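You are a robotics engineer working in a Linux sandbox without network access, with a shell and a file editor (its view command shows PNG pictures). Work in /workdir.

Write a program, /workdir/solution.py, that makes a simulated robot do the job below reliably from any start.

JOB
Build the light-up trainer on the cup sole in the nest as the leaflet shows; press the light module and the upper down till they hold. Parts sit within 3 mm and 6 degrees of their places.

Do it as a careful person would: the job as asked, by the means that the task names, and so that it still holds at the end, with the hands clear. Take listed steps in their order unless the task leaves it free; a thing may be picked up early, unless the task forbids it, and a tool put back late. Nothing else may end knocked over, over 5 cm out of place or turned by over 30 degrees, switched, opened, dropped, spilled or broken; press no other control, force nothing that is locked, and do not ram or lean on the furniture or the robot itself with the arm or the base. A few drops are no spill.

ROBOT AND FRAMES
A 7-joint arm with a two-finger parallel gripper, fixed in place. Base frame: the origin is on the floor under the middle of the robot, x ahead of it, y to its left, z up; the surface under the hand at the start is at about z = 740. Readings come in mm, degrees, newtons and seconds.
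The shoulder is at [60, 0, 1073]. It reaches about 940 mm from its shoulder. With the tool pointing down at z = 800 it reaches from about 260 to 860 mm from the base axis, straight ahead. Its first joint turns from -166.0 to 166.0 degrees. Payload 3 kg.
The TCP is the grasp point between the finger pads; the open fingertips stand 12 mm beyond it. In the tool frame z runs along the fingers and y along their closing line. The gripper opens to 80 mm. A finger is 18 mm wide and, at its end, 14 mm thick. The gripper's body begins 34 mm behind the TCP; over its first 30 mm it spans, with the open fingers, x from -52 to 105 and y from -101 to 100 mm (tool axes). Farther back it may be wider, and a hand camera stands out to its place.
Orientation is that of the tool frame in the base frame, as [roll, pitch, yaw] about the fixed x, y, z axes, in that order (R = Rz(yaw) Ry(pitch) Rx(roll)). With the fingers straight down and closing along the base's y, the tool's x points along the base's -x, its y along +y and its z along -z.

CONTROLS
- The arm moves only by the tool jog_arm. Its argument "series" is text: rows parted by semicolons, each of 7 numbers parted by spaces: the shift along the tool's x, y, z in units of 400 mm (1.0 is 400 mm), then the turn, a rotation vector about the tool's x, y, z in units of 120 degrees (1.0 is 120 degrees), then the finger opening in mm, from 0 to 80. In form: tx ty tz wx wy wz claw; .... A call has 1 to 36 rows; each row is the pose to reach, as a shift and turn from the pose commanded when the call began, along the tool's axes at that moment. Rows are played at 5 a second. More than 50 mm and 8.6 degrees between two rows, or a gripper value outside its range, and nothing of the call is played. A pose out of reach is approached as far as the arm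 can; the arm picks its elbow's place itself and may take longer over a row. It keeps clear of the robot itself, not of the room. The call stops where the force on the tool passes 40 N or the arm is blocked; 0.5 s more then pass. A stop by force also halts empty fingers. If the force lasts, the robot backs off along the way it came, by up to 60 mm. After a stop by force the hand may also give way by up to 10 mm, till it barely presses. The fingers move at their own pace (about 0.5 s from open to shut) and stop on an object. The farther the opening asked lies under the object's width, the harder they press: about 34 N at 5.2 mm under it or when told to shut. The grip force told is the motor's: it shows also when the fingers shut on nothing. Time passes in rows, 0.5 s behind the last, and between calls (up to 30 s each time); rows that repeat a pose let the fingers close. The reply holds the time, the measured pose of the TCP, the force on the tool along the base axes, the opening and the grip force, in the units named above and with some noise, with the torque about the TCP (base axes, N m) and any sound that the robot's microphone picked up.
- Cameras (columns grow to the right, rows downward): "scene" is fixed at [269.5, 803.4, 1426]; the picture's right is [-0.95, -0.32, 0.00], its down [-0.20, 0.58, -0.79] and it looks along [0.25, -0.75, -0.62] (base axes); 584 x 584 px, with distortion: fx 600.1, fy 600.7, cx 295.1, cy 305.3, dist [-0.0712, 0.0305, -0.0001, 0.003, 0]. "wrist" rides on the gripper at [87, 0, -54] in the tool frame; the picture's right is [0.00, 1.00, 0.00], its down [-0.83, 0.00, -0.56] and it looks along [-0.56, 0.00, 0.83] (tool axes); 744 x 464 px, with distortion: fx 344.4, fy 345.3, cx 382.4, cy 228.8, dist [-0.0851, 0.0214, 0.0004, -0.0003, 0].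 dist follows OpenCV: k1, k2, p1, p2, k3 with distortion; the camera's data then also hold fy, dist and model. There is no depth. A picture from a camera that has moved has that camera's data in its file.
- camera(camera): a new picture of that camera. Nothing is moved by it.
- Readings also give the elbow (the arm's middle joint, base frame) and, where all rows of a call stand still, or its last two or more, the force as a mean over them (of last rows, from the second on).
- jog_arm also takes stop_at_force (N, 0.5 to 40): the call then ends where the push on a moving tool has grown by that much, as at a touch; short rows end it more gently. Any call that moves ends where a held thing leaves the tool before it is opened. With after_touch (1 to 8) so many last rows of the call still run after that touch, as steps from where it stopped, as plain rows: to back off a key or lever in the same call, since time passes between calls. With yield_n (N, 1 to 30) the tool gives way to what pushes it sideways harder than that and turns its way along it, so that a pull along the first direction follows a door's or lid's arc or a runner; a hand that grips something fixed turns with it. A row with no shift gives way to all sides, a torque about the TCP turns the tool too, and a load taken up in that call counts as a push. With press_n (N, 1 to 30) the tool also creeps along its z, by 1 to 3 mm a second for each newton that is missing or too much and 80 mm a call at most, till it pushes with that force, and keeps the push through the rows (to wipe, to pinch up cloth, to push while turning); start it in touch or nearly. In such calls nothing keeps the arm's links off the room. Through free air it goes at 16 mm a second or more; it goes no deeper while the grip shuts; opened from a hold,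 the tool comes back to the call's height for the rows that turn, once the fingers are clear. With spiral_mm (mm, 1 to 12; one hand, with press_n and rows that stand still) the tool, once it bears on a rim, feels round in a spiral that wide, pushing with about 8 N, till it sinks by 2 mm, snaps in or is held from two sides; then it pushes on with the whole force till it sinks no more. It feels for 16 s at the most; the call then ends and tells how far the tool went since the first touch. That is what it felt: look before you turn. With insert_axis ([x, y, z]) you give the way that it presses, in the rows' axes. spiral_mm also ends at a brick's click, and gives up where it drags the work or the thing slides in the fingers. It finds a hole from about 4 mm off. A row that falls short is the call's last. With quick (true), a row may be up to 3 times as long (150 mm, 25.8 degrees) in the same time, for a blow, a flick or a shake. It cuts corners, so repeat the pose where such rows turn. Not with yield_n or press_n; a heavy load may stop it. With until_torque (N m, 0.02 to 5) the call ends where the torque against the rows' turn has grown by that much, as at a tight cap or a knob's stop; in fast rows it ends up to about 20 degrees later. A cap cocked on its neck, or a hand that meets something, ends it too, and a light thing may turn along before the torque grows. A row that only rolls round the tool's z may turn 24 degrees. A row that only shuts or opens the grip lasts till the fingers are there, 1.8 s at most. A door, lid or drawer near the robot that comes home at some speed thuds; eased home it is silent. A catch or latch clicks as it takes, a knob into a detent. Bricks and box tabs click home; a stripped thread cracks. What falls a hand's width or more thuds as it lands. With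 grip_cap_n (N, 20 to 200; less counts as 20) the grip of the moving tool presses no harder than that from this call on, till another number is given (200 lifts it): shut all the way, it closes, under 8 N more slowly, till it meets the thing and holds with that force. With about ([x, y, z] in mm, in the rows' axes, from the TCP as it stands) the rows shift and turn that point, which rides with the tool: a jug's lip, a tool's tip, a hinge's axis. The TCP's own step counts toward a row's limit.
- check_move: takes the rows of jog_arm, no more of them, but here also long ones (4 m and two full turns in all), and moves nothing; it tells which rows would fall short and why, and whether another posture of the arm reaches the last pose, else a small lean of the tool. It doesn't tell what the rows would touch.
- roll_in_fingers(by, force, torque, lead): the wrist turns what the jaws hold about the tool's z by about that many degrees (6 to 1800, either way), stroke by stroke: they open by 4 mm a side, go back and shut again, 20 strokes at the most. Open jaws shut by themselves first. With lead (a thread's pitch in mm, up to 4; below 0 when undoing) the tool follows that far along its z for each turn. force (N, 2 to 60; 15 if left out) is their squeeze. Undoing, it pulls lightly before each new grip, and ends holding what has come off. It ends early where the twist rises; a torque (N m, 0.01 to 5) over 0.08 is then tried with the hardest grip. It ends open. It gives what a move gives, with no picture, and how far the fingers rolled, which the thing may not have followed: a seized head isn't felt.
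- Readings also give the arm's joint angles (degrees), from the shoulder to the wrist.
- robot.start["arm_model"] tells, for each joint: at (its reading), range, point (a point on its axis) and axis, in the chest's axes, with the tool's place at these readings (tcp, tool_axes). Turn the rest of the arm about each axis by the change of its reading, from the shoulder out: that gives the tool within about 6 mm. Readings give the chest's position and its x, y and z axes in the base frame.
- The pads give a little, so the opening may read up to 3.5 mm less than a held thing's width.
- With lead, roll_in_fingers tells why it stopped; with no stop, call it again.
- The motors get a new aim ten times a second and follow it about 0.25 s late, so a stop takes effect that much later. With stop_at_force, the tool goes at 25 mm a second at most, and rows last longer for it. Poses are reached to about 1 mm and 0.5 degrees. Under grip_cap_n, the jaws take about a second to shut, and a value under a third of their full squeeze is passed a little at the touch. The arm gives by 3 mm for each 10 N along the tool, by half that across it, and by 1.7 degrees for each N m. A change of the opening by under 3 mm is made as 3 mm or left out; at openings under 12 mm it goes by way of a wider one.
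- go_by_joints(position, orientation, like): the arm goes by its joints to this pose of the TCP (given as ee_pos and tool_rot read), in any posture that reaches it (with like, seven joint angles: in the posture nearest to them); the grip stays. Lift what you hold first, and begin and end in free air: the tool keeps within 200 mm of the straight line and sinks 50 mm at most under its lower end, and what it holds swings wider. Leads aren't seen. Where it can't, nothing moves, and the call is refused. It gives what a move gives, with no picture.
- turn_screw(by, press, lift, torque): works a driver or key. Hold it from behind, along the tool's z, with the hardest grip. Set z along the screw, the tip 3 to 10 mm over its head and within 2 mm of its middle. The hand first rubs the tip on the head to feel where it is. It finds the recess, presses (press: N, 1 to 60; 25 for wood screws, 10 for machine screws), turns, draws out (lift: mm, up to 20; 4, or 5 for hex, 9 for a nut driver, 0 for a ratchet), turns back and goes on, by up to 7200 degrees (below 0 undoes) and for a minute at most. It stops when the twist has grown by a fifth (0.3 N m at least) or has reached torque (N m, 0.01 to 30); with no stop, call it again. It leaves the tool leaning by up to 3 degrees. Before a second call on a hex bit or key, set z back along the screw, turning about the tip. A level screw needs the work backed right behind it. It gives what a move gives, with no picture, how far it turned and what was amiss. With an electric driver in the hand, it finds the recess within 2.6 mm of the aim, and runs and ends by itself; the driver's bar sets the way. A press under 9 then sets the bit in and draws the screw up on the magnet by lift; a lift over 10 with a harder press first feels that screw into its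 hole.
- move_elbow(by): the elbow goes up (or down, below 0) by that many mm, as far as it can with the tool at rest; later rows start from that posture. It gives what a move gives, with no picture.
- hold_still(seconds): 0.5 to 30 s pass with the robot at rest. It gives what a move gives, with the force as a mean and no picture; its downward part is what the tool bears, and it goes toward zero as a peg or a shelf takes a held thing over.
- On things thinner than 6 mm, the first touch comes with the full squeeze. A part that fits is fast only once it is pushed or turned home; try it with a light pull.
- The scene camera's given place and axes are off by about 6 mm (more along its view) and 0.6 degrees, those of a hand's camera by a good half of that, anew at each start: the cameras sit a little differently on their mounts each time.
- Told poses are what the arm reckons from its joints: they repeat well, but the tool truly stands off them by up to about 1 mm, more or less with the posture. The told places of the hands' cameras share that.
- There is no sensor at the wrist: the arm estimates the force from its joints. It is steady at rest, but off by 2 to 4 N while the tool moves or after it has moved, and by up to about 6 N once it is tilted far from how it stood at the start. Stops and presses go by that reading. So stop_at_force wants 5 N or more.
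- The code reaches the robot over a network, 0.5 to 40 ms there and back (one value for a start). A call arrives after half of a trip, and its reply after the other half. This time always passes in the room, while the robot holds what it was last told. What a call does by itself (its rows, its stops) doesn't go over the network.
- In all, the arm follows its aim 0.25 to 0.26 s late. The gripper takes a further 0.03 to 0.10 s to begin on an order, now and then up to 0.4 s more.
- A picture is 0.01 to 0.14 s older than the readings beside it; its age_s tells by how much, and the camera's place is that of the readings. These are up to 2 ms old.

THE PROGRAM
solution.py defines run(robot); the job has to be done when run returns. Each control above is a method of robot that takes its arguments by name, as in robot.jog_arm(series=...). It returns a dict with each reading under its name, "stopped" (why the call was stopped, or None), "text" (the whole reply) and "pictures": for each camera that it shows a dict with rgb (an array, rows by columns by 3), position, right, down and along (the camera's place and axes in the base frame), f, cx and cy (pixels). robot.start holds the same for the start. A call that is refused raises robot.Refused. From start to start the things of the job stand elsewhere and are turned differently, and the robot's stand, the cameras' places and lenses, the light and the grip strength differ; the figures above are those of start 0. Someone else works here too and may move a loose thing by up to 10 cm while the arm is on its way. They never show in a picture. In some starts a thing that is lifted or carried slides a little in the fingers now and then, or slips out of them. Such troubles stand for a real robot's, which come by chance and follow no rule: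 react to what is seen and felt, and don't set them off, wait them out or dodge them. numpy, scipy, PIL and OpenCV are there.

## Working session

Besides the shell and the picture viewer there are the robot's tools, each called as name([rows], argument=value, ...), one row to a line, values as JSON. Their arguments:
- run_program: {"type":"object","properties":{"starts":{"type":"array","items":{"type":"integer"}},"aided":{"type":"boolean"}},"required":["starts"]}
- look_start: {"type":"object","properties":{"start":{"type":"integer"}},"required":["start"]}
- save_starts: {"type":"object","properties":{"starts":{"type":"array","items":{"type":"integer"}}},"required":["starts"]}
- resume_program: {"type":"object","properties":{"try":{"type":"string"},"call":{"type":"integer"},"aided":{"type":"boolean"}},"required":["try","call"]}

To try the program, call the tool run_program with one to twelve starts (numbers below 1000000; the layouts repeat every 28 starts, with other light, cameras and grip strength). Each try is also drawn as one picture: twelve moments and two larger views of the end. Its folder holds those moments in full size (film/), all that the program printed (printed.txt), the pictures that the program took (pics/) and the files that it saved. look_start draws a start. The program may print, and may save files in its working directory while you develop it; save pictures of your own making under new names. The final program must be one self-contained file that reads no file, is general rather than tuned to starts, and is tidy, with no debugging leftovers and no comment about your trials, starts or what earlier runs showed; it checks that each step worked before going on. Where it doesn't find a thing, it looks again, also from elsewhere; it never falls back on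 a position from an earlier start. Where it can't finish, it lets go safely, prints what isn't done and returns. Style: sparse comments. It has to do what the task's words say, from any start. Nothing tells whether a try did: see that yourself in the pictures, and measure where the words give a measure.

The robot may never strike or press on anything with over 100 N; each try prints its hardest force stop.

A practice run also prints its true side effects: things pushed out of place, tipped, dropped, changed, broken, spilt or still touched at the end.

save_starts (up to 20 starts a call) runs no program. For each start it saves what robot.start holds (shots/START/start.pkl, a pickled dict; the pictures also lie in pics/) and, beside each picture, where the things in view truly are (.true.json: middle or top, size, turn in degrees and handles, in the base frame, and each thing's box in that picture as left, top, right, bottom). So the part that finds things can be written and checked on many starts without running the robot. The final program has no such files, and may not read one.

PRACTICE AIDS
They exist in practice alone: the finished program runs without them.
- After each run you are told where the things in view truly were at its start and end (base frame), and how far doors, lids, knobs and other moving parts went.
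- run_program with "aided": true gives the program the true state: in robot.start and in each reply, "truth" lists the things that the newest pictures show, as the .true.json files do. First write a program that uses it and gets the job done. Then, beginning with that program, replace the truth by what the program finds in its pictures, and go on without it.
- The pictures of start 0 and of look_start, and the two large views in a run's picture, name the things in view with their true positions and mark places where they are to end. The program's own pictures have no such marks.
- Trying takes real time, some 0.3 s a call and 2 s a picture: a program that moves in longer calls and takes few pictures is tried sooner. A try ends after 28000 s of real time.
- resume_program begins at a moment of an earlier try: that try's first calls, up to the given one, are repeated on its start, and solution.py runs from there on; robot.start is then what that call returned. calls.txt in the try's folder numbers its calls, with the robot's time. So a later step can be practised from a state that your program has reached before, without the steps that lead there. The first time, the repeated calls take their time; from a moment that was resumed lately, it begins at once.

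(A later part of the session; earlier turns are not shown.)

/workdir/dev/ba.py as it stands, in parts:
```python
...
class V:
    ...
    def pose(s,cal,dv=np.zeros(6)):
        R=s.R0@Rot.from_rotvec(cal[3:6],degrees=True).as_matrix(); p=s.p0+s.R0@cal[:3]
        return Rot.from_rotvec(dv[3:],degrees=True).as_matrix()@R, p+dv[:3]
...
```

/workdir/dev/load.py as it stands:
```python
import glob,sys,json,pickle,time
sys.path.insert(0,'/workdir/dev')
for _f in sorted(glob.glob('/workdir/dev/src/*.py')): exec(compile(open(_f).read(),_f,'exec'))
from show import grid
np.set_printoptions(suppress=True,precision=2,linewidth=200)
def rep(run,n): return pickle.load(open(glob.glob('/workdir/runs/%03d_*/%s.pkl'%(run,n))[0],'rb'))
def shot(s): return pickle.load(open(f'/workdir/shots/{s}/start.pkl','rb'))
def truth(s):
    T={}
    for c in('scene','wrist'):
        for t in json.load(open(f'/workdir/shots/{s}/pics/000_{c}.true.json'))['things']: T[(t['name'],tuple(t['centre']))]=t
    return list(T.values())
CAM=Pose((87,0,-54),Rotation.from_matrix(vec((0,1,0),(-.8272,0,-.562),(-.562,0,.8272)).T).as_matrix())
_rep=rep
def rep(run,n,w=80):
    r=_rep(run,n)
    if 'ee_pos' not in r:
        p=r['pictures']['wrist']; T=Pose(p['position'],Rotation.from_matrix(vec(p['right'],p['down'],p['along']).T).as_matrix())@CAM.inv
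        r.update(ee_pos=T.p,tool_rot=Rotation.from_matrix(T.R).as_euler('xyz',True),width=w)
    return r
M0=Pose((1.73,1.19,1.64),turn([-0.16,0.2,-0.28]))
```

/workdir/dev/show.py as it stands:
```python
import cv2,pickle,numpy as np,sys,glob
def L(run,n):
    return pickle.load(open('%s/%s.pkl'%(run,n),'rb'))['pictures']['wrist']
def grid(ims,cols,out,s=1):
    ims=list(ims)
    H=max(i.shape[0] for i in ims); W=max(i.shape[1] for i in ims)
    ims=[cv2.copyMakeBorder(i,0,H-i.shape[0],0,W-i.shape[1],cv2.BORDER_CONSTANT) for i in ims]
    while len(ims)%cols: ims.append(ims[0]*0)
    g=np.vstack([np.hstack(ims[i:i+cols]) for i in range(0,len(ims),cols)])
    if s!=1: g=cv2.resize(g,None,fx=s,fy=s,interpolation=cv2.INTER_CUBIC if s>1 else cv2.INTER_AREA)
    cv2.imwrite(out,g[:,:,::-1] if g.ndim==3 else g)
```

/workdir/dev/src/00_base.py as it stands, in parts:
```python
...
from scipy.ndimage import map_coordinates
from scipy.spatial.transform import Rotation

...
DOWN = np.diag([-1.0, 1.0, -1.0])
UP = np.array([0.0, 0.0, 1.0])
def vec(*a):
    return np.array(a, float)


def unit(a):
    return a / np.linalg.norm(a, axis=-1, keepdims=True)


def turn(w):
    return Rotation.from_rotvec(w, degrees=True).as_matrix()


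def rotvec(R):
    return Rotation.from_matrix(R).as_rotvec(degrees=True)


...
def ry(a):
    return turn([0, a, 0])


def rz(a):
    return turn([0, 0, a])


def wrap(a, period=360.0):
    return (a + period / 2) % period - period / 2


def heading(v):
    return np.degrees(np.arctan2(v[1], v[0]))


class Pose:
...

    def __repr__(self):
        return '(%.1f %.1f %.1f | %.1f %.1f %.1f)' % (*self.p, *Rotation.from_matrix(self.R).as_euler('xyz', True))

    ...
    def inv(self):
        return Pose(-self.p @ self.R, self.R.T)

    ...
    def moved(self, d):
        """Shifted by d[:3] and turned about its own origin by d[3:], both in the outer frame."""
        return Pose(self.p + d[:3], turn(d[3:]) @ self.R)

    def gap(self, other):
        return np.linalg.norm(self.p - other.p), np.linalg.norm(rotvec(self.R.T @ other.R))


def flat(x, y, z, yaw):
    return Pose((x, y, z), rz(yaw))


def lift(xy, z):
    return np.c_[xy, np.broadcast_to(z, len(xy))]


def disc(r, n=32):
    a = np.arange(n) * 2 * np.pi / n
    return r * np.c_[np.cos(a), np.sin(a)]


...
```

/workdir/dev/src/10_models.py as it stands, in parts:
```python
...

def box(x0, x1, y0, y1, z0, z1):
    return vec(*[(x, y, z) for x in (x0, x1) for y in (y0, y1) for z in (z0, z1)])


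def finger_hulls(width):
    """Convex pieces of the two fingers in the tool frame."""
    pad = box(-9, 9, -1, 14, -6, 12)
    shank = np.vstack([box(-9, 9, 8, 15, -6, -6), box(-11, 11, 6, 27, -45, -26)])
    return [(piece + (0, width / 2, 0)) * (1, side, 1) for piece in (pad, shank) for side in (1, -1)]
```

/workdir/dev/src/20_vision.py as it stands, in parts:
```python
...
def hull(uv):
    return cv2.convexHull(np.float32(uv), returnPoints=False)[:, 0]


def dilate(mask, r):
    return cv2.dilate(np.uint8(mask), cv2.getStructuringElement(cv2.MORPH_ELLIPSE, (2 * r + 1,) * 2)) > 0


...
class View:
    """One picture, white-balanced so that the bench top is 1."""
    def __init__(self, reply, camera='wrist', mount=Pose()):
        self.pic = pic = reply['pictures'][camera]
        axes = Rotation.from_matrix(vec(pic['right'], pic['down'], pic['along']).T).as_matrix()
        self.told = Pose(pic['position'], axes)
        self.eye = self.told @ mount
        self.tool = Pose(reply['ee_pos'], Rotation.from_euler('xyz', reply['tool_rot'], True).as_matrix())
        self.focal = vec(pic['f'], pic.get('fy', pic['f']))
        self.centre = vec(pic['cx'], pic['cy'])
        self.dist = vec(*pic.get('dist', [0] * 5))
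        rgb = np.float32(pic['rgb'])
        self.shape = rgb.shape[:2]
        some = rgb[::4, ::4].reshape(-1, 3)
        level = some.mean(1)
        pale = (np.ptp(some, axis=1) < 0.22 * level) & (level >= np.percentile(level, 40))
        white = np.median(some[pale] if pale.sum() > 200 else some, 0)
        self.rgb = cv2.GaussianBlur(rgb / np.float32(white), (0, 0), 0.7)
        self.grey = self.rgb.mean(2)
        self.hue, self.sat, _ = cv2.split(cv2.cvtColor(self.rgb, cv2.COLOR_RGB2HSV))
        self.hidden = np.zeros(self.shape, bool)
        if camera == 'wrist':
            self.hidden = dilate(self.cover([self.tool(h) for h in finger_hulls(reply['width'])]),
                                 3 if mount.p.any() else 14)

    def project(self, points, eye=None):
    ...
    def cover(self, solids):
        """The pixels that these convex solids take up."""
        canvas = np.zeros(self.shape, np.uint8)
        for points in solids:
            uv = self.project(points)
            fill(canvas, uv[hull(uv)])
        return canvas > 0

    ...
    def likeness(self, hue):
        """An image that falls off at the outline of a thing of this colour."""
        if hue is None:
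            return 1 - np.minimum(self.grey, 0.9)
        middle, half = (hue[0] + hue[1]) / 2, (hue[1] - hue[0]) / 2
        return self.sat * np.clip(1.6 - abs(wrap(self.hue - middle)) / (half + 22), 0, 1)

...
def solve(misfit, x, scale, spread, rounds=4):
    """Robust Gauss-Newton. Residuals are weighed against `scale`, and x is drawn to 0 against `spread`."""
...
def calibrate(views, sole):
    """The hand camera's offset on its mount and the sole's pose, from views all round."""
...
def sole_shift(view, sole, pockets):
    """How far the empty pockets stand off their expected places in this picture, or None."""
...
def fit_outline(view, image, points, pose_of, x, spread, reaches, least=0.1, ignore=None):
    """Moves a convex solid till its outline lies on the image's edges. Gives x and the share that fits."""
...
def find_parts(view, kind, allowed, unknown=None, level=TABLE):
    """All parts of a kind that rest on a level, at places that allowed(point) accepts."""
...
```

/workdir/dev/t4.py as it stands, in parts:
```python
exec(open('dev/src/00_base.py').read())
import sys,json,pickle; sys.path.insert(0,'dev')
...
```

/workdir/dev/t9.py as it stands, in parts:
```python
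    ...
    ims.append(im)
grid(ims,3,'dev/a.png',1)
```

```bash
cd /workdir; python - <<'E'
import re
p='dev/src/00_base.py'; s=open(p).read()
s=s.replace("from scipy.spatial.transform import Rotation","from scipy.spatial import ConvexHull\nfrom scipy.spatial.transform import Rotation")
s=s.rstrip()+'''


def box(x0, x1, y0, y1, z0, z1):
    return vec(*[(x, y, z) for x in (x0, x1) for y in (y0, y1) for z in (z0, z1)])


def slab(outline, z0, z1):
    return np.vstack([lift(outline, z0), lift(outline, z1)])


class Solid:
    """A convex body."""

    def __init__(self, points, planes=None):
        if planes is None:
            shell = ConvexHull(points)
            points, planes = points[shell.vertices], np.unique(shell.equations.round(3), axis=0)
        self.points, self.planes = points, planes
        self.low, self.high = points.min(0), points.max(0)

    def at(self, pose):
        n = self.planes[:, :3] @ pose.R.T
        return Solid(pose(self.points), np.c_[n, self.planes[:, 3] - n @ pose.p])

    def beyond(self, points):
        return (points @ self.planes[:, :3].T + self.planes[:, 3]).min(0).max()


def clearance(these, those, enough=30.0):
    """A lower bound of the least distance between two lists of solids, up to `enough`."""
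    if not these or not those:
        return enough
    low, high = np.array([b.low for b in those]), np.array([b.high for b in those])
    for a in these:
        apart = np.maximum(low - a.high, a.low - high).max(1)
        for k in np.flatnonzero(apart < enough):
            enough = min(enough, max(apart[k], a.beyond(those[k].points), those[k].beyond(a.points)))
    return enough


'''
open(p,'w').write(s)
p='dev/src/10_models.py'; s=open(p).read()
s=s[:s.index('def box(')]+'''def finger_hulls(width):
    """Convex pieces of the two fingers in the tool frame."""
    pad = box(-9, 9, -1, 14, -6, 12)
    shank = np.vstack([box(-9, 9, 8, 15, -6, -6), box(-11, 11, 6, 27, -45, -26)])
    return [(piece + (0, width / 2, 0)) * (1, side, 1) for piece in (pad, shank) for side in (1, -1)]


'''
open(p,'w').write(s)
E
cat > dev/src/30_arm.py <<'E'
# ---------------------------------------------------------------- the arm

CAMERA = Pose((87, 0, -54), vec((0, 1, 0), (-0.827, 0, -0.562), (-0.562, 0, 0.827)).T)
HAND = [Solid(p) for p in (np.vstack([box(-22, 22, -101, 101, -34, -34), box(-32, 32, -103, 103, -105, -65)]),
                           box(-53, -25, -18, 18, -80, -37),
                           np.vstack([box(97, 97, -16, 16, -43, -43), box(76, 110, -16, 16, -80, -58)]),
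                           box(-42, 42, -92, 104, -145, -100),
                           slab(disc(52, 8), -265, -100))]
FINGER = [Solid(box(-9, 9, 0, 14, -6, 12)),
          Solid(np.vstack([box(-9, 9, 9, 14, -1, -1), box(-10.5, 10.5, 12, 26, -34, -19)]))]
BALL = np.vstack([lift(disc(0.72, 6), -0.75), lift(disc(1.08, 8), 0.0), lift(disc(0.72, 6), 0.75), UP, -UP])


class Stuck(Exception):
    """The job can't go on."""


def fingers(pose, width):
    return [piece.at(pose @ flat(0, 0, 0, side) @ Pose((0, width / 2, 0))) for side in (0, 180) for piece in FINGER]


def hand(pose, width):
    return fingers(pose, width) + [piece.at(pose) for piece in HAND]


def pointing(at, yaw, lean=0.0):
    """A tool pose with the fingers down, or leaning about their closing line; the camera is on the -x side."""
    return Pose(at, rz(yaw) @ DOWN @ ry(lean))


def line(a, b, step=40.0, swing=8.0):
    """Poses from a, exclusive, to b."""
    d, w = b.p - a.p, rotvec(b.R @ a.R.T)
    n = int(np.ceil(max(np.linalg.norm(d) / step, np.linalg.norm(w) / swing, 1e-6)))
    return [a.moved(np.r_[d, w] * k / n) for k in range(1, n + 1)]


class Arm:
    def __init__(self, robot):
        self.robot, self.mount = robot, Pose()
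        model = robot.start['arm_model']
        chest = vec(*robot.start['chest position'])
        self.zero, self.limits = vec(*model['at']), vec(*model['range'])
        self.pivots, self.axes = vec(*model['point']) + chest, unit(vec(*model['axis']))
        self.tcp = Pose(chest + model['tcp'], Rotation.from_matrix(vec(*model['tool_axes']).T).as_matrix())
        self.shoulder = self.pivots[0]
        self.read(robot.start)
        self.aim, self.claw = self.pose, self.width

    def read(self, reply):
        self.last = reply
        self.pose = Pose(reply['ee_pos'], Rotation.from_euler('xyz', reply['tool_rot'], True).as_matrix())
        self.force, self.width = vec(*reply['ft_force']), reply['width']

    def look(self, camera='wrist'):
        reply = {**self.last, **self.robot.camera(camera=camera)}
        return View(reply, camera, self.mount if camera == 'wrist' else Pose())

    # Kinematics

    def polar(self, pose):
        """Bearing, radius and height about the shoulder, then the tool's yaw and lean relative to the bearing."""
        d = pose.p - self.shoulder
        R = rz(-heading(d)) @ pose.R @ DOWN
        axis = np.cross(UP, R[:, 2])
        lean = axis * np.degrees(np.arccos(np.clip(R[2, 2], -1, 1))) / (np.linalg.norm(axis) + 1e-12)
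        yaw = wrap(heading((turn(-lean) @ R)[:, 0]) - 45) + 45
        return vec(heading(d), np.hypot(d[0], d[1]), pose.p[2], yaw, lean[0], lean[1])

    def unpolar(self, c):
        return flat(*self.shoulder[:2], 0, c[0]) @ Pose((c[1], 0, c[2]), turn([c[4], c[5], 0]) @ rz(c[3]) @ DOWN)

    def posture(self, pose, spare=8.0):
        """Joint angles and joint places with the elbow up, or None where the pose is out of reach."""
        c = self.polar(pose)
        q = vec(c[0], 0.14 * (c[1] - 330), 0, 150 - 0.13 * (c[1] - 200), 0, 50, -c[3])
        free = [0, 1, 3, 4, 5, 6]
        for _ in range(14):
            T, places, axes = Pose(), [], []
            for pivot, axis, R in zip(self.pivots, self.axes, turn(self.axes * (q - self.zero)[:, None])):
                places.append(T(pivot))
                axes.append(T.R @ axis)
                T = T @ Pose(pivot - R @ pivot, R)
            T = T @ self.tcp
            error = np.r_[pose.p - T.p, 4 * rotvec(pose.R @ T.R.T)]
            if np.linalg.norm(error) < 1:
                inner = np.all((q > self.limits[:, 0] + spare) & (q < self.limits[:, 1] - spare))
                return (q, places) if inner and q[3] > 30 + spare else None
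            J = np.c_[np.radians(np.cross(axes, T.p - vec(*places))), 4 * vec(*axes)][free]
            step = np.linalg.solve(J @ J.T + 0.01 * np.eye(6), J @ error)
            q[free] += step * min(1, 30 / abs(step).max())
        return None

    def room(self, pose, width, obstacles, enough=30.0):
        """The clearance of hand and forearm at a pose; -inf where it is out of reach."""
        posture = self.posture(pose)
        if posture is None:
            return -np.inf
        elbow, wrist = posture[1][3], posture[1][4]
        forearm = Solid(np.vstack([66 * BALL + wrist, 66 * BALL + elbow]))
        return clearance(hand(pose, width) + [forearm], obstacles, enough)

    def arc(self, a, b, step=40.0):
        """Poses from a, exclusive, to b, swinging about the shoulder and inside the last joint's range."""
        a, d = self.polar(a), self.polar(b) - self.polar(a)
        way = np.linalg.norm([np.radians(d[0]) * (a[1] + max(d[1], 0)), d[1], d[2]])
        swing = np.hypot(d[0] + d[3], np.hypot(d[4], d[5])) + 0.5 * min(abs(d[0]), np.hypot(d[4], d[5]))
        n = int(np.ceil(max(way / step, swing / (step / 5.5), 1e-6)))
        return [self.unpolar(a + d * k / n) for k in range(1, n + 1)]

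    # Motion

    def play(self, poses, **options):
        """Runs through the poses; gives the reason where it was stopped."""
        for k in range(0, len(poses), 36):
            steps = [self.aim.inv @ pose for pose in poses[k:k + 36]]
            series = '; '.join('%.6f %.6f %.6f %.6f %.6f %.6f %.2f' % (*s.p / 400, *rotvec(s.R) / 120, self.claw)
                               for s in steps)
            self.read(self.robot.jog_arm(series=series, **options))
            self.aim = poses[k:k + 36][-1]
            off, askew = self.aim.gap(self.pose)
            if self.last['stopped'] or off > 1.3 or askew > 0.6:
                self.aim = self.pose
            if self.last['stopped']:
                return self.last['stopped']
        return None

    def move(self, pose, step=25.0, **options):
        return self.play(line(self.aim, pose, step, step / 5) + [pose], **options)

    def settle(self, pose, within=0.3):
        """Goes to a pose nearby and corrects what the readings show to be left."""
        self.move(pose)
        for _ in range(3):
            off, askew = self.pose.gap(pose)
            if off < within and askew < within:
                break
            self.aim = self.pose
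            self.play([pose + 3 * UP, pose + UP, pose, pose])

    def grip(self, opening):
        self.claw = float(np.clip(opening, 0, 80))
        self.play([self.aim] * 3)
        return self.width

    def touch(self, pose, force=6.0, step=1.5):
        """Goes slowly toward a pose; true if it met something on the way."""
        return bool(self.play(line(self.aim, pose, step, 2) + [pose], stop_at_force=force))


E
cat > dev/t10.py <<'E'
exec(open('/workdir/dev/load.py').read())
class R: start=shot(0)
a=Arm(R)
print(a.posture(a.pose)[0], a.polar(a.pose), a.unpolar(a.polar(a.pose)), a.pose)
t=time.time()
for lean in (0,10,20,30,45,60):
  for yaw in (0,180):
    out=[]
    for r in range(300,1000,10):
        p=a.posture(pointing((60+r,0,760),yaw,lean*(1 if yaw else -1)))
        if p: out.append((r,p[0].round(),p[1][4][2].round()))
    print(lean,yaw,pointing((60,0,760),yaw,lean*(1 if yaw else -1)).R[:,2],out[0],out[-1],len(out))
print(time.time()-t)
E
python dev/t10.py
```

```text
[-49.89 -14.06   0.   142.06  -0.    51.99 -49.89] [ -49.89  444.69 1021.     49.89    0.      0.  ] (346.4 -339.9 1021.0 | 180.0 0.0 180.0) (346.4 -339.9 1021.0 | 180.0 0.0 180.0)
0 0 [ 0.  0. -1.] (330, array([ -0.,  17.,   0., 165.,   0.,  -2.,  -0.]), np.float64(966.0)) (790, array([-0., 74.,  0., 45., -0., 61., -0.]), np.float64(967.0)) 47
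0 180 [ 0.  0. -1.] (330, array([  -0.,   17.,    0.,  165.,    0.,   -2., -180.]), np.float64(966.0)) (790, array([  -0.,   74.,    0.,   46.,   -0.,   61., -180.]), np.float64(967.0)) 47
10 0 [ 0.17  0.   -0.98] (350, array([ -0.,  21.,   0., 166.,  -0., -16.,  -0.]), np.float64(949.0)) (820, array([-0., 74.,  0., 47., -0., 49., -0.]), np.float64(949.0)) 48
10 180 [ 0.17 -0.   -0.98] (350, array([  -0.,   21.,    0.,  166.,   -0.,  -16., -180.]), np.float64(949.0)) (820, array([  -0.,   74.,    0.,   47.,   -0.,   49., -180.]), np.float64(949.0)) 48
20 0 [ 0.34  0.   -0.94] (430, array([ -0.,  28.,   0., 156.,  -0., -24.,  -0.]), np.float64(924.0)) (850, array([-0., 78.,  0., 44., -0., 38., -0.]), np.float64(924.0)) 43
20 180 [ 0.34 -0.   -0.94] (430, array([  -0.,   28.,    0.,  156.,   -0.,  -24., -180.]), np.float64(924.0)) (850, array([  -0.,   78.,    0.,   44.,   -0.,   38., -180.]), np.float64(924.0)) 43
30 0 [ 0.5   0.   -0.87] (560, array([ -0.,  38.,   0., 136.,  -0., -24.,  -0.]), np.float64(895.0)) (870, array([-0., 81.,  0., 42.,  0., 26., -0.]), np.float64(895.0)) 32
30 180 [ 0.5  -0.   -0.87] (560, array([  -0.,   38.,    0.,  136.,   -0.,  -24., -180.]), np.float64(895.0)) (870, array([  -0.,   81.,    0.,   42.,    0.,   26., -180.]), np.float64(895.0)) 32
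45 0 [ 0.71  0.   -0.71] (730, array([ -0.,  57.,   0., 102.,  -0., -25.,   0.]), np.float64(844.0)) (880, array([-0., 83.,  0., 46.,  0.,  5., -0.]), np.float64(844.0)) 16
45 180 [ 0.71 -0.   -0.71] (730, array([  -0.,   57.,    0.,  102.,   -0.,  -25., -180.]), np.float64(844.0)) (880, array([  -0.,   83.,    0.,   46.,    0.,    5., -180.]), np.float64(844.0)) 16
60 0 [ 0.87  0.   -0.5 ] (840, array([ -0.,  79.,   0.,  65.,  -0., -24.,   0.]), np.float64(787.0)) (870, array([ -0.,  87.,   0.,  48.,  -0., -16.,   0.]), np.float64(787.0)) 4
60 180 [ 0.87 -0.   -0.5 ] (840, array([  -0.,   79.,    0.,   65.,   -0.,  -24., -180.]), np.float64(787.0)) (870, array([  -0.,   87.,    0.,   48.,   -0.,  -16., -180.]), np.float64(787.0)) 4
1.1532301902770996
```

```bash
cd /workdir; cat > dev/mk.sh <<'E'
#!/bin/bash
# usage: mk.sh [extra files]
cd /workdir; cat dev/src/*.py "$@" > solution.py; python -m py_compile solution.py && wc -l solution.py
E
chmod +x dev/mk.sh; mkdir -p dev/exp; cat > dev/exp/common.py <<'E'
import pickle
np.set_printoptions(suppress=True, precision=2, linewidth=200)
def keep(arm, name, camera='wrist'):
    reply = {**arm.last, **arm.robot.camera(camera=camera)}
    pickle.dump(reply, open(name + '.pkl', 'wb'))
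    arm.truth = reply.get('truth')
    return View(reply, camera, arm.mount if camera == 'wrist' else Pose())
def say(arm, t=''):
    print(t, arm.last['clock'], arm.pose, 'F', arm.force, 'w', arm.width, arm.last['gripper_force'], arm.last['stopped'])
def hop(arm, pose, z=880):
    a = arm.aim + UP * max(0, z - arm.aim.p[2]); b = pose + UP * max(0, z - pose.p[2])
    r = arm.play(line(arm.aim, a) + arm.arc(a, b) + line(b, pose, 25) + [pose])
    if r: print('hop stopped', r)
def calib(arm, sole):
    views = []
    for k, (x, y, z, yaw, lean) in enumerate(((0, 0, 130, 0, 0), (-30, 40, 110, 90, 0), (30, -40, 110, 180, 0), (0, 40, 110, -90, 0), (40, 0, 130, 45, 25))):
        hop(arm, pointing(sole((x, y, z)), yaw, lean)); views.append(keep(arm, 'cal%d' % k))
    arm.mount, sole, err = calibrate(views, sole)
    print('calib', arm.mount, sole, err)
    return sole
E
cat > dev/exp/e1.py <<'E'
def run(robot):
    arm = Arm(robot)
    sole = calib(arm, flat(610, 48, TABLE + FLOOR, -90))
    jobs = [(FORE_POD, (468, -222), 7, 90), (ARCH, (769, -222), 6, 0), (MODULE, (481, 123), 5, 0), (TOE_PAD, (741, 45), 9, 0)]
    for n, (kind, xy, k, close) in enumerate(jobs):
        pocket = POCKETS[k]
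        arm.claw = 60
        hop(arm, pointing((*xy, 820), 0))
        v = keep(arm, 'pre%d' % n)
        part = find_parts(v, kind, lambda p: np.linalg.norm(p[:2] - xy) < 110)[0]
        print(kind.name, part.pose, part.score)
        if not kind.period: part.pose = flat(*part.pose.p, -90)
        G = pointing((0, 0, 7.5 - 4.5 + 12), close + 90)
        opts = [G, Pose(R=rz(180)) @ G]
        G = min(opts, key=lambda g: abs(arm.polar(part.pose @ g)[3] - 45))
        w = np.ptp((G.inv(kind.points))[:, 1])
        arm.claw = w + 14
        T = part.pose @ G
        hop(arm, T + 25 * UP, 820); arm.settle(T); say(arm, 'at')
        arm.grip(w - 6); say(arm, 'grip')
        held = arm.pose.inv @ part.pose
        held.p[1] = 0
        seats = [sole @ flat(*pocket.at, 7.5, a) for a in ([0, 180] if kind.period != 360 else [0])]
        S = min(seats, key=lambda s: abs(arm.polar(s @ G)[3] - 45))
        hop(arm, S @ G + 40 * UP, 840)
        v = keep(arm, 'hov%d' % n)
        x, share = fit_outline(v, v.likeness(kind.hue), kind.points, lambda x: v.tool @ held.moved(vec(x[0], x[1], 0, 0, 0, 0)), np.zeros(2), 5, (5, 3, 2))
        print(' in hand', x, share)
        v.hidden |= dilate(v.cover([(v.tool @ held)(kind.points)]), 4)
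        sh = sole_shift(v, sole, [p for j, p in enumerate(POCKETS) if j not in [q[2] for q in jobs[:n]]])
        print(' shift', sh)
        held = held.moved(vec(x[0], 0, 0, 0, 0, 0))
        T = Pose((S @ held.inv).p + sh, (S @ G).R)
        arm.settle(T + 3 * UP); say(arm, 'above'); print(' err', arm.pose.p - T.p)
        arm.touch(T - 14 * UP, 6); say(arm, 'touch'); print(' depth', arm.pose.p - T.p)
        keep(arm, 'in%d' % n)
        arm.grip(w + 3); say(arm, 'open')
        arm.move(T + 45 * UP)
        keep(arm, 'post%d' % n)
        print([t for t in arm.truth if t['name'] == kind.name])
        arm.grip(0)
        P = S @ G
        arm.move(P + 10 * UP)
        arm.touch(P - 14 * UP, 8); say(arm, 'probe'); print(' top', sole.inv(arm.pose((0, 0, 12))))
        arm.move(T + 45 * UP)
E
dev/mk.sh dev/exp/common.py dev/exp/e1.py
```

```text
778 solution.py
```

run_program(starts=[0], aided=true)

```text
start 0: the program crashed; ended at 46 s after 22 calls; force stops 1, the hardest at 40 N; side effects: lt sole is still touched; lt pod3 is still touched; picture: runs/009_start0/film.png
truly, at the start (base frame, mm): heel pod middle [715.0, -16.0, 747.0], turned -103.0 degrees; heel pod middle [791.0, -176.0, 747.0], turned 96.0 degrees; heel pod middle [521.0, -209.0, 747.0], turned 138.0 degrees; forefoot pod middle [468.0, -222.0, 747.0], turned -56.0 degrees; forefoot pod middle [645.0, -246.0, 747.0], turned -31.0 degrees; light bar middle [589.0, -125.0, 747.0], turned 85.0 degrees; light bar middle [489.0, -314.0, 747.0], turned -155.0 degrees; arch support middle [769.0, -222.0, 747.0], turned -67.0 degrees; toe pad middle [741.0, 45.0, 748.0], turned 159.0 degrees; midsole middle [471.0, 299.0, 744.0], turned 91.0 degrees; light module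 middle [481.0, 123.0, 747.0], turned 67.0 degrees; lasted upper middle [675.0, 348.0, 774.0], turned 114.0 degrees; side ring middle [549.0, -560.0, 750.0], turned -92.0 degrees
truly, at the end (base frame, mm): heel pod middle [715.0, -16.0, 747.0], turned -103.0 degrees; heel pod middle [521.0, -209.0, 747.0], turned 138.0 degrees; forefoot pod middle [629.0, 1.0, 772.0], turned -56.0 degrees; light bar middle [489.0, -314.0, 747.0], turned -155.0 degrees; toe pad middle [741.0, 45.0, 748.0], turned 159.0 degrees; midsole middle [471.0, 299.0, 744.0], turned 91.0 degrees; light module middle [481.0, 123.0, 747.0], turned 67.0 degrees; lasted upper middle [675.0, 348.0, 774.0], turned 114.0 degrees; cup sole middle [611.0, 47.0, 766.0], turned -90.0 degrees; leaflet middle [932.0, 23.0, 873.0], turned -90.0 degrees
calib (2.0 1.1 1.5 | -0.2 0.1 -0.3) (609.7 47.7 761.4 | 0.0 0.0 -90.0) 0.15568759806433066
forefoot pod (467.9 -221.7 747.5 | 0.0 0.0 0.0) 0.8792555592853115
at 35.6 (468.0 -221.8 762.3 | 179.9 -0.1 -90.0) F [-1.7  0.8  0.2] w 33.9 0.0 None
grip 37.6 (468.0 -221.8 762.4 | 179.9 -0.1 -90.0) F [-1.8  0.9  0.3] w 17.9 20.9 None
 in hand [-2.34  0.85] 0.9180327868852459
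 shift [-0.21 -0.04  0.  ]
above 45.6 (629.6 1.5 786.2 | 179.5 0.2 -90.1) F [-0.8 -0.7  1.4] w 17.9 20.5 None
 err [-0.03  0.23  2.39]
Traceback (most recent call last):
  File "solution.py", line 768, in run
    arm.touch(T - 14 * UP, 6); say(arm, 'touch'); print(' depth', arm.pose.p - T.p)
              ~~^~~~~~~~~
TypeError: unsupported operand type(s) for -: 'Pose' and 'float'
```

```bash
cd /workdir; cat runs/009_start0/calls.txt | cut -c1-220; cat runs/009_start0/printed.txt; cat > dev/v.py <<'E'
exec(open('/workdir/dev/load.py').read())
run=int(sys.argv[1]); names=sys.argv[2].split(','); cols=int(sys.argv[3]) if len(sys.argv)>3 else 2
crop=eval(sys.argv[4]) if len(sys.argv)>4 else (0,744,0,464); s=float(sys.argv[5]) if len(sys.argv)>5 else 1
ims=[]
for n in names:
    r=_rep(run,n); im=list(r['pictures'].values())[0]['rgb'][crop[2]:crop[3],crop[0]:crop[1]].copy()
    im=cv2.resize(im,None,fx=s,fy=s,interpolation=cv2.INTER_CUBIC if s>1 else cv2.INTER_AREA)
    cv2.putText(im,n,(4,14),0,0.5,(255,0,0)); ims.append(im)
grid(ims,cols,'dev/a.png')
E
python dev/v.py 9 pre0,hov0
```

```text
1 4.0 s jog_arm
2 4.0 s camera
3 7.7 s jog_arm
4 7.7 s camera
5 11.5 s jog_arm
6 11.5 s camera
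7 19.3 s jog_arm
8 20.8 s jog_arm
9 20.8 s camera
10 25.9 s jog_arm
11 25.9 s camera
12 30.5 s jog_arm
13 30.5 s camera
14 34.7 s jog_arm
15 35.6 s jog_arm
16 37.6 s jog_arm
17 40.5 s jog_arm
18 40.5 s camera
19 41.7 s jog_arm
20 43.0 s jog_arm
21 44.3 s jog_arm
22 45.6 s jog_arm
calib (2.0 1.1 1.5 | -0.2 0.1 -0.3) (609.7 47.7 761.4 | 0.0 0.0 -90.0) 0.15568759806433066
forefoot pod (467.9 -221.7 747.5 | 0.0 0.0 0.0) 0.8792555592853115
at 35.6 (468.0 -221.8 762.3 | 179.9 -0.1 -90.0) F [-1.7  0.8  0.2] w 33.9 0.0 None
grip 37.6 (468.0 -221.8 762.4 | 179.9 -0.1 -90.0) F [-1.8  0.9  0.3] w 17.9 20.9 None
 in hand [-2.34  0.85] 0.9180327868852459
 shift [-0.21 -0.04  0.  ]
above 45.6 (629.6 1.5 786.2 | 179.5 0.2 -90.1) F [-0.8 -0.7  1.4] w 17.9 20.5 None
 err [-0.03  0.23  2.39]
Traceback (most recent call last):
  File "solution.py", line 768, in run
    arm.touch(T - 14 * UP, 6); say(arm, 'touch'); print(' depth', arm.pose.p - T.p)
              ~~^~~~~~~~~
TypeError: unsupported operand type(s) for -: 'Pose' and 'float'
```

View /workdir/dev/a.png

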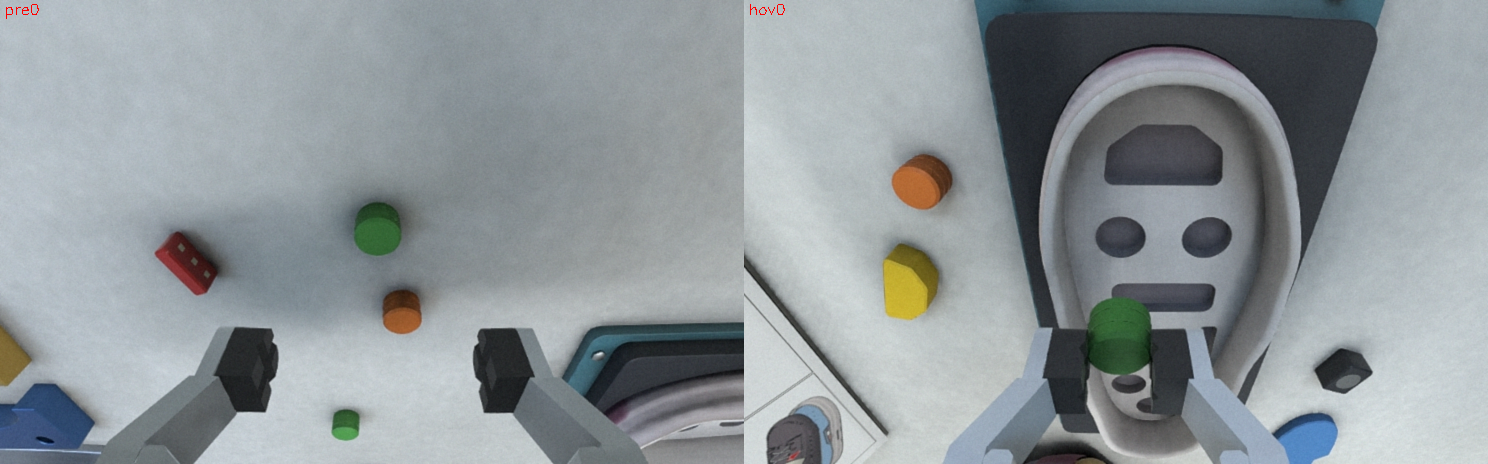

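```bash
cd /workdir; cat > dev/t11.py <<'E'
exec(open('/workdir/dev/load.py').read())
M=Pose((2.0,1.1,1.5),turn([-0.2,0.1,-0.3]))
v=View(rep(9,'hov0'),'wrist',M)
print(v.tool, v.tool.inv@v.told, v.pic['age_s'])
s=6; x0,y0=290,270
im=cv2.resize(v.pic['rgb'][y0:430,x0:470],None,fx=s,fy=s,interpolation=cv2.INTER_CUBIC)
def draw(P,c):
    uv=v.project(P); uv=(uv[hull(uv)]-(x0,y0)+.5)*s
    cv2.polylines(im,[np.int32(uv)],True,c,1)
draw(v.tool(FORE_POD.points+(0,0,15)),(255,0,0))
draw(v.tool(FORE_POD.points+(-2.34,.85,15)),(255,255,0))
for h in finger_hulls(17.9)[:2]: draw(v.tool(h),(0,255,255))
grid([im],1,'dev/a.png')
for sp in ([5,5,5],[5,5,5,20,20]):
  n=len(sp)
  print(fit_outline(v, v.likeness(FORE_POD.hue), FORE_POD.points, lambda x: v.tool @ Pose((0,0,15)).moved(np.r_[x,np.zeros(6-n)]), np.zeros(n), np.array(sp), (5, 3, 2,2)))
E
python dev/t11.py
```

```text
(629.9 4.1 824.0 | 180.0 -0.1 -90.0) (86.1 0.2 -54.2 | -34.2 0.1 89.9) 0.019
(array([-3.13,  0.76,  0.39]), np.float64(0.9516129032258065))
(array([-3.79,  0.78,  0.99,  2.52, -3.3 ]), np.float64(1.0))
```

View /workdir/dev/a.png

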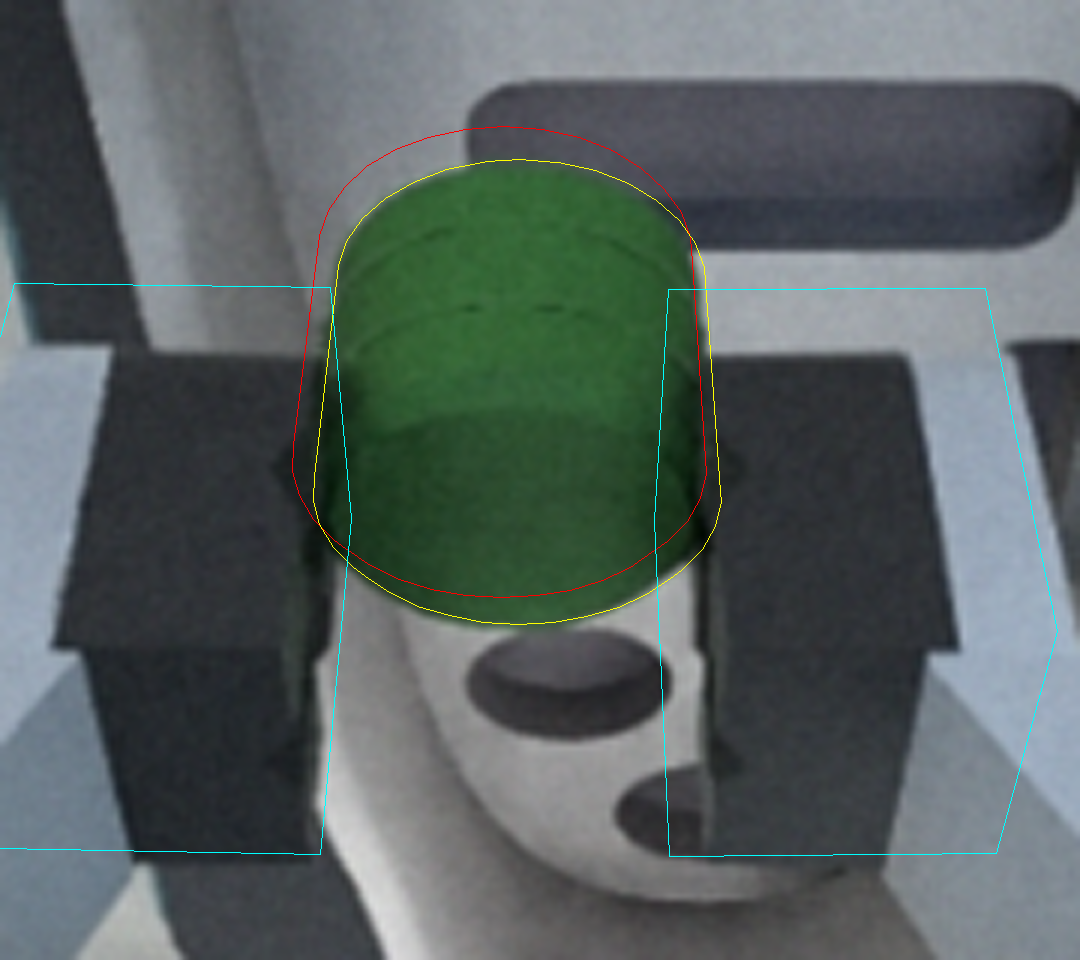

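```bash
cd /workdir; python - <<'E'
p='dev/src/00_base.py'; s=open(p).read()
s=s.replace('''    def __repr__(self):''','''    def __sub__(self, shift):
        return Pose(self.p - shift, self.R)

    def __repr__(self):''')
open(p,'w').write(s)
p='dev/src/20_vision.py'; s=open(p).read()
s=s.replace('''        self.tool = Pose(reply['ee_pos'], Rotation.from_euler('xyz', reply['tool_rot'], True).as_matrix())
''','''        self.tool = self.told @ CAMERA.inv
''')
open(p,'w').write(s)
p='dev/src/30_arm.py'; s=open(p).read()
line=[l for l in s.split('\n') if l.startswith('CAMERA =')][0]
s=s.replace(line+'\n','')
open(p,'w').write(s)
p='dev/src/10_models.py'; s=open(p).read()
s=s.replace('def finger_hulls',line+'\n\n\ndef finger_hulls')
open(p,'w').write(s)
E
cat > dev/t11.py <<'E'
exec(open('/workdir/dev/load.py').read())
for s in range(0,28,3):
    r=shot(s); v=View(r)
    T=Pose(r['ee_pos'], Rotation.from_euler('xyz', r['tool_rot'], True).as_matrix())
    X=T.inv@v.told; print(X.p, X.R[:,2].round(4)*100, v.pic['along']*100, v.focal, v.centre)
E
python dev/t11.py
```

```text
[ 87.    0.2 -54.1] [-56.2    0.08  82.72] [ 56.2    0.08 -82.72] [344.4 345.3] [382.4 228.8]
[ 86.5   0.1 -53.8] [-56.22   0.05  82.7 ] [ 56.22   0.05 -82.7 ] [344.4 345.3] [382.4 228.8]
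[ 86.8   -0.55 -54.  ] [-56.32  -0.15  82.63] [ 56.32  -0.05 -82.63] [344.4 345.3] [382.4 228.8]
[ 86.9   0.2 -53.9] [-56.15   0.03  82.75] [ 56.15   0.03 -82.75] [344.4 345.3] [382.4 228.8]
[ 86.3   -0.25 -54.1 ] [-56.22   0.13  82.7 ] [ 56.22   0.03 -82.7 ] [344.4 345.3] [382.4 228.8]
[ 86.8   -0.46 -54.05] [-56.35   0.05  82.61] [ 56.49   0.09 -82.51] [344.4 345.3] [382.4 228.8]
[ 87.01   0.1  -53.85] [-56.08   0.06  82.79] [ 56.23   0.06 -82.7 ] [344.4 345.3] [382.4 228.8]
[ 86.69   0.3  -53.5 ] [-56.16  -0.15  82.74] [ 55.87  -0.15 -82.93] [344.4 345.3] [382.4 228.8]
[ 86.9  -0.5 -53.8] [-56.26   0.05  82.68] [ 56.26   0.05 -82.68] [344.4 345.3] [382.4 228.8]
[ 86.29   0.09 -53.85] [-56.29   0.02  82.65] [ 56.15   0.16 -82.75] [344.4 345.3] [382.4 228.8]
```

```bash
cd /workdir; python - <<'E'
p='dev/exp/common.py'; s=open(p).read()
s=s.replace("    arm.truth = reply.get('truth')\n","    arm.truth = reply.get('truth')\n    if camera == 'wrist' and getattr(arm, 'chk', 0):\n        before = arm.pose; arm.read(arm.robot.hold_still(seconds=0.5)); print('   rel', (before.inv @ View(reply).told).p, (arm.pose.inv @ View(reply).told).p)\n")
open(p,'w').write(s)
p='dev/exp/e1.py'; s=open(p).read()
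s=s.replace("G = pointing((0, 0, 7.5 - 4.5 + 12), close + 90)","G = pointing((0, 0, 7.5 - 4.5 + 12), close)")
s=s.replace("(ARCH, (769, -222), 6, 0), (MODULE, (481, 123), 5, 0), (TOE_PAD, (741, 45), 9, 0)","(ARCH, (769, -222), 6, 90), (MODULE, (481, 123), 5, 90), (TOE_PAD, (741, 45), 9, 90)")
s=s.replace("    sole = calib","    arm.chk = 1\n    sole = calib").replace("    jobs =","    arm.chk = 0\n    jobs =")
s=s.replace("        held = held.moved(vec(x[0], 0, 0, 0, 0, 0))\n","")
open(p,'w').write(s)
E
dev/mk.sh dev/exp/common.py dev/exp/e1.py
```

```text
786 solution.py
```

run_program(starts=[0], aided=true)

```text
start 0: the program ran to its end; ended at 158 s after 108 calls; force stops 0; side effects: none; picture: runs/010_start0/film.png
truly, at the start (base frame, mm): heel pod middle [715.0, -16.0, 747.0], turned -103.0 degrees; heel pod middle [791.0, -176.0, 747.0], turned 96.0 degrees; heel pod middle [521.0, -209.0, 747.0], turned 138.0 degrees; forefoot pod middle [468.0, -222.0, 747.0], turned -56.0 degrees; forefoot pod middle [645.0, -246.0, 747.0], turned -31.0 degrees; light bar middle [589.0, -125.0, 747.0], turned 85.0 degrees; light bar middle [489.0, -314.0, 747.0], turned -155.0 degrees; arch support middle [769.0, -222.0, 747.0], turned -67.0 degrees; toe pad middle [741.0, 45.0, 748.0], turned 159.0 degrees; midsole middle [471.0, 299.0, 744.0], turned 91.0 degrees; light module middle [481.0, 123.0, 747.0], turned 67.0 degrees; lasted upper middle [675.0, 348.0, 774.0], turned 114.0 degrees; side ring middle [549.0, -560.0, 750.0], turned -92.0 degrees
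truly, at the end (base frame, mm): heel pod middle [715.0, -16.0, 747.0], turned -103.0 degrees; heel pod middle [791.0, -176.0, 747.0], turned 96.0 degrees; heel pod middle [521.0, -209.0, 747.0], turned 138.0 degrees; forefoot pod middle [631.0, 3.0, 762.0], turned -56.0 degrees; light bar middle [589.0, -125.0, 747.0], turned 85.0 degrees; light bar middle [489.0, -314.0, 747.0], turned -155.0 degrees; arch support middle [610.0, 38.0, 762.0], turned -90.0 degrees; toe pad middle [615.0, -33.0, 762.0], turned -90.0 degrees; midsole middle [471.0, 299.0, 744.0], turned 91.0 degrees; light module middle [610.0, 76.0, 764.0], turned 88.0 degrees; lasted upper middle [675.0, 348.0, 774.0], turned 114.0 degrees; cup sole middle [611.0, 46.0, 766.0], turned -90.0 degrees; leaflet middle [932.0, 23.0, 873.0], turned -90.0 degrees
1 179.9) F [-1.9  0.1  0.9] w 0.0 26.9 stopped in row 12: the force on the tool changed by as much as was asked; the commanded pose now lies on the row's line, as far along as the tool got
 top [ 9.54 -0.68  8.46]
light module (480.8 123.5 747.5 | 0.0 0.0 67.0) 0.8544604162195745
at 106.3 (481.2 123.7 762.5 | -179.8 0.3 156.9) F [-0.9  0.9  0. ] w 42.2 0.0 None
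grip 108.0 (481.2 123.7 762.5 | -179.8 0.3 156.9) F [-0.9  0.9  0. ] w 26.9 33.3 None
 in hand [-0.99 -0.07] 0.8613861386138614
 shift [0.31 0.72 0.  ]
above 115.2 (610.3 77.3 786.9 | 179.9 0.1 179.9) F [-0.7  0.5  0. ] w 26.9 33.3 None
 err [-0.04 -0.15  3.26]
touch 116.8 (610.3 77.6 782.4 | 179.9 0.1 179.9) F [-0.2  0.9  0.4] w 26.9 33.2 stopped in row 5: the force on the tool changed by as much as was asked; the commanded pose now lies on the row's line, as far along as the tool got
 depth [-0.04  0.15 -1.24]
open 118.0 (610.3 77.6 782.4 | 179.9 0.1 179.9) F [-0.1  0.8  0.1] w 30.7 0.1 None
[{'name': 'light module', 'centre': [610.0, 77.0, 764.0], 'size': [28.0, 22.0, 15.0], 'yaw': 87.0, 'tilt': 0, 'foot_top_z': [756.0, 771.0]}]
probe 123.9 (609.9 76.3 783.6 | 179.9 0.1 179.9) F [-1.7 -0.1  1. ] w 0.0 26.5 stopped in row 9: the force on the tool changed by as much as was asked; the commanded pose now lies on the row's line, as far along as the tool got
 top [-28.64   0.21  10.46]
toe pad (741.4 45.3 747.5 | 0.0 0.0 159.4) 0.9251785110999488
at 136.0 (741.4 45.4 761.6 | -179.9 -0.1 -110.3) F [-0.8 -1.   1.1] w 36.2 0.1 None
grip 137.5 (741.4 45.2 761.5 | 179.8 0.3 -110.3) F [-1.2 -0.6  0.5] w 20.2 28.8 None
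 in hand [ 1.76 -0.38] 0.7291666666666666
 shift [0.02 0.55 0.  ]
above 147.2 (613.8 -31.9 784.8 | -179.9 0.0 0.0) F [-1.5  0.   0.1] w 20.2 28.5 None
 err [-0.07 -0.13  2.16]
touch 149.5 (614.0 -31.8 776.3 | -179.9 0.0 0.0) F [-1.9 -0.8  1.2] w 20.2 28.6 stopped in row 9: the force on the tool changed by as much as was asked; the commanded pose now lies on the row's line, as far along as the tool got
 depth [ 0.13 -0.03 -6.34]
open 150.8 (613.9 -31.7 776.3 | 179.6 -0.2 0.0) F [-1.5  0.2  0.4] w 25.0 0.1 None
[{'name': 'toe pad', 'centre': [615.0, -33.0, 762.0], 'size': [22.0, 43.0, 15.0], 'yaw': -90.0, 'tilt': 0, 'foot_top_z': [755.0, 770.0]}]
probe 157.1 (613.6 -32.2 782.2 | 179.6 -0.2 0.0) F [-1.3 -0.2  1.1] w 0.0 25.9 stopped in row 10: the force on the tool changed by as much as was asked; the commanded pose now lies on the row's line, as far along as the tool got
 top [79.96  3.96  9.06]
```

```bash
cd /workdir; cut -c1-150 runs/010_start0/printed.txt | head -32; python dev/v.py 10 in0,post0,in1,post1,in2,post2,in3,post3 4 "(240,530,140,440)" 1.6
```

```text
   rel [ 86.8   0.4 -53.9] [ 86.8   0.5 -53.9]
   rel [ 86.21   0.16 -54.15] [ 86.11   0.01 -54.05]
   rel [ 86.49  -0.55 -53.95] [ 86.39  -0.7  -53.85]
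   rel [ 87.   -0.2 -54.1] [ 87.    -0.15 -53.9 ]
   rel [ 86.74   0.26 -54.  ] [ 86.78   0.16 -54.09]
calib (1.8 0.9 1.7 | -0.2 0.2 -0.2) (609.7 47.7 761.1 | 0.0 0.0 -90.0) 0.15951449051139846
forefoot pod (468.0 -221.4 747.5 | 0.0 0.0 0.0) 0.9128796594567455
at 42.4 (468.4 -221.4 762.7 | 179.6 -0.2 180.0) F [-1.9 -0.9 -0.3] w 33.9 0.0 None
grip 44.4 (468.4 -221.4 762.8 | 179.6 -0.2 -179.9) F [-1.7 -1.1  0.4] w 17.9 20.9 None
 in hand [-1.38 -0.07] 0.6060606060606061
 shift [ 0.11 -0.27  0.  ]
above 52.6 (629.5 3.1 787.4 | -179.7 0.2 180.0) F [-0.6 -0.6 -0.3] w 17.9 20.8 None
 err [-0.78 -0.19  3.46]
touch 55.1 (630.1 2.7 776.5 | -179.7 0.2 180.0) F [-0.8 -0.4  0.5] w 17.9 20.8 stopped in row 10: the force on the tool changed by as much as was aske
 depth [-0.18 -0.59 -7.44]
open 56.5 (630.1 2.7 776.5 | -179.7 0.2 180.0) F [-0.7 -0.2 -0.1] w 23.0 0.1 None
[{'name': 'forefoot pod', 'centre': [630.0, 3.0, 762.0], 'size': [20.0, 20.0, 15.0], 'yaw': -56.0, 'tilt': 0, 'foot_top_z': [755.0, 770.0]}, {'name': 
probe 63.2 (629.9 3.9 781.6 | 179.9 -0.3 180.0) F [-0.8  0.8  1.5] w 0.0 26.8 stopped in row 12: the force on the tool changed by as much as was asked
 top [43.75 20.14  8.46]
arch support (769.7 -221.6 747.5 | 0.0 0.0 112.8) 0.8806916885806755
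at 74.9 (770.3 -220.7 761.6 | -179.7 -0.4 -157.4) F [-1.1  0.4 -0.1] w 31.7 0.0 None
grip 76.6 (770.3 -220.7 761.6 | -179.7 -0.4 -157.4) F [-0.9  0.4 -0.1] w 16.6 34.0 None
 in hand [0.3 0. ] 0.651685393258427
 shift [0.07 0.01 0.  ]
above 84.8 (610.3 39.0 785.3 | 179.8 0.0 -179.6) F [-1.  -0.1 -0.1] w 16.6 33.9 None
 err [-0.42  0.24  2.56]
touch 87.1 (610.9 39.2 776.6 | 179.8 0.0 -179.6) F [-1.5 -0.2  0.5] w 16.6 34.2 stopped in row 9: the force on the tool changed by as much as was aske
 depth [ 0.18  0.44 -6.14]
open 88.4 (610.9 39.1 776.6 | 179.8 0.0 -179.6) F [-1.5  0.1  0. ] w 20.8 0.0 None
[{'name': 'arch support', 'centre': [610.0, 39.0, 762.0], 'size': [18.0, 48.0, 15.0], 'yaw': -90.0, 'tilt': 0, 'foot_top_z': [755.0, 770.0]}]
probe 95.2 (609.0 38.2 781.6 | -179.7 0.1 179.9) F [-1.9  0.1  0.9] w 0.0 26.9 stopped in row 12: the force on the tool changed by as much as was aske
 top [ 9.54 -0.68  8.46]
```

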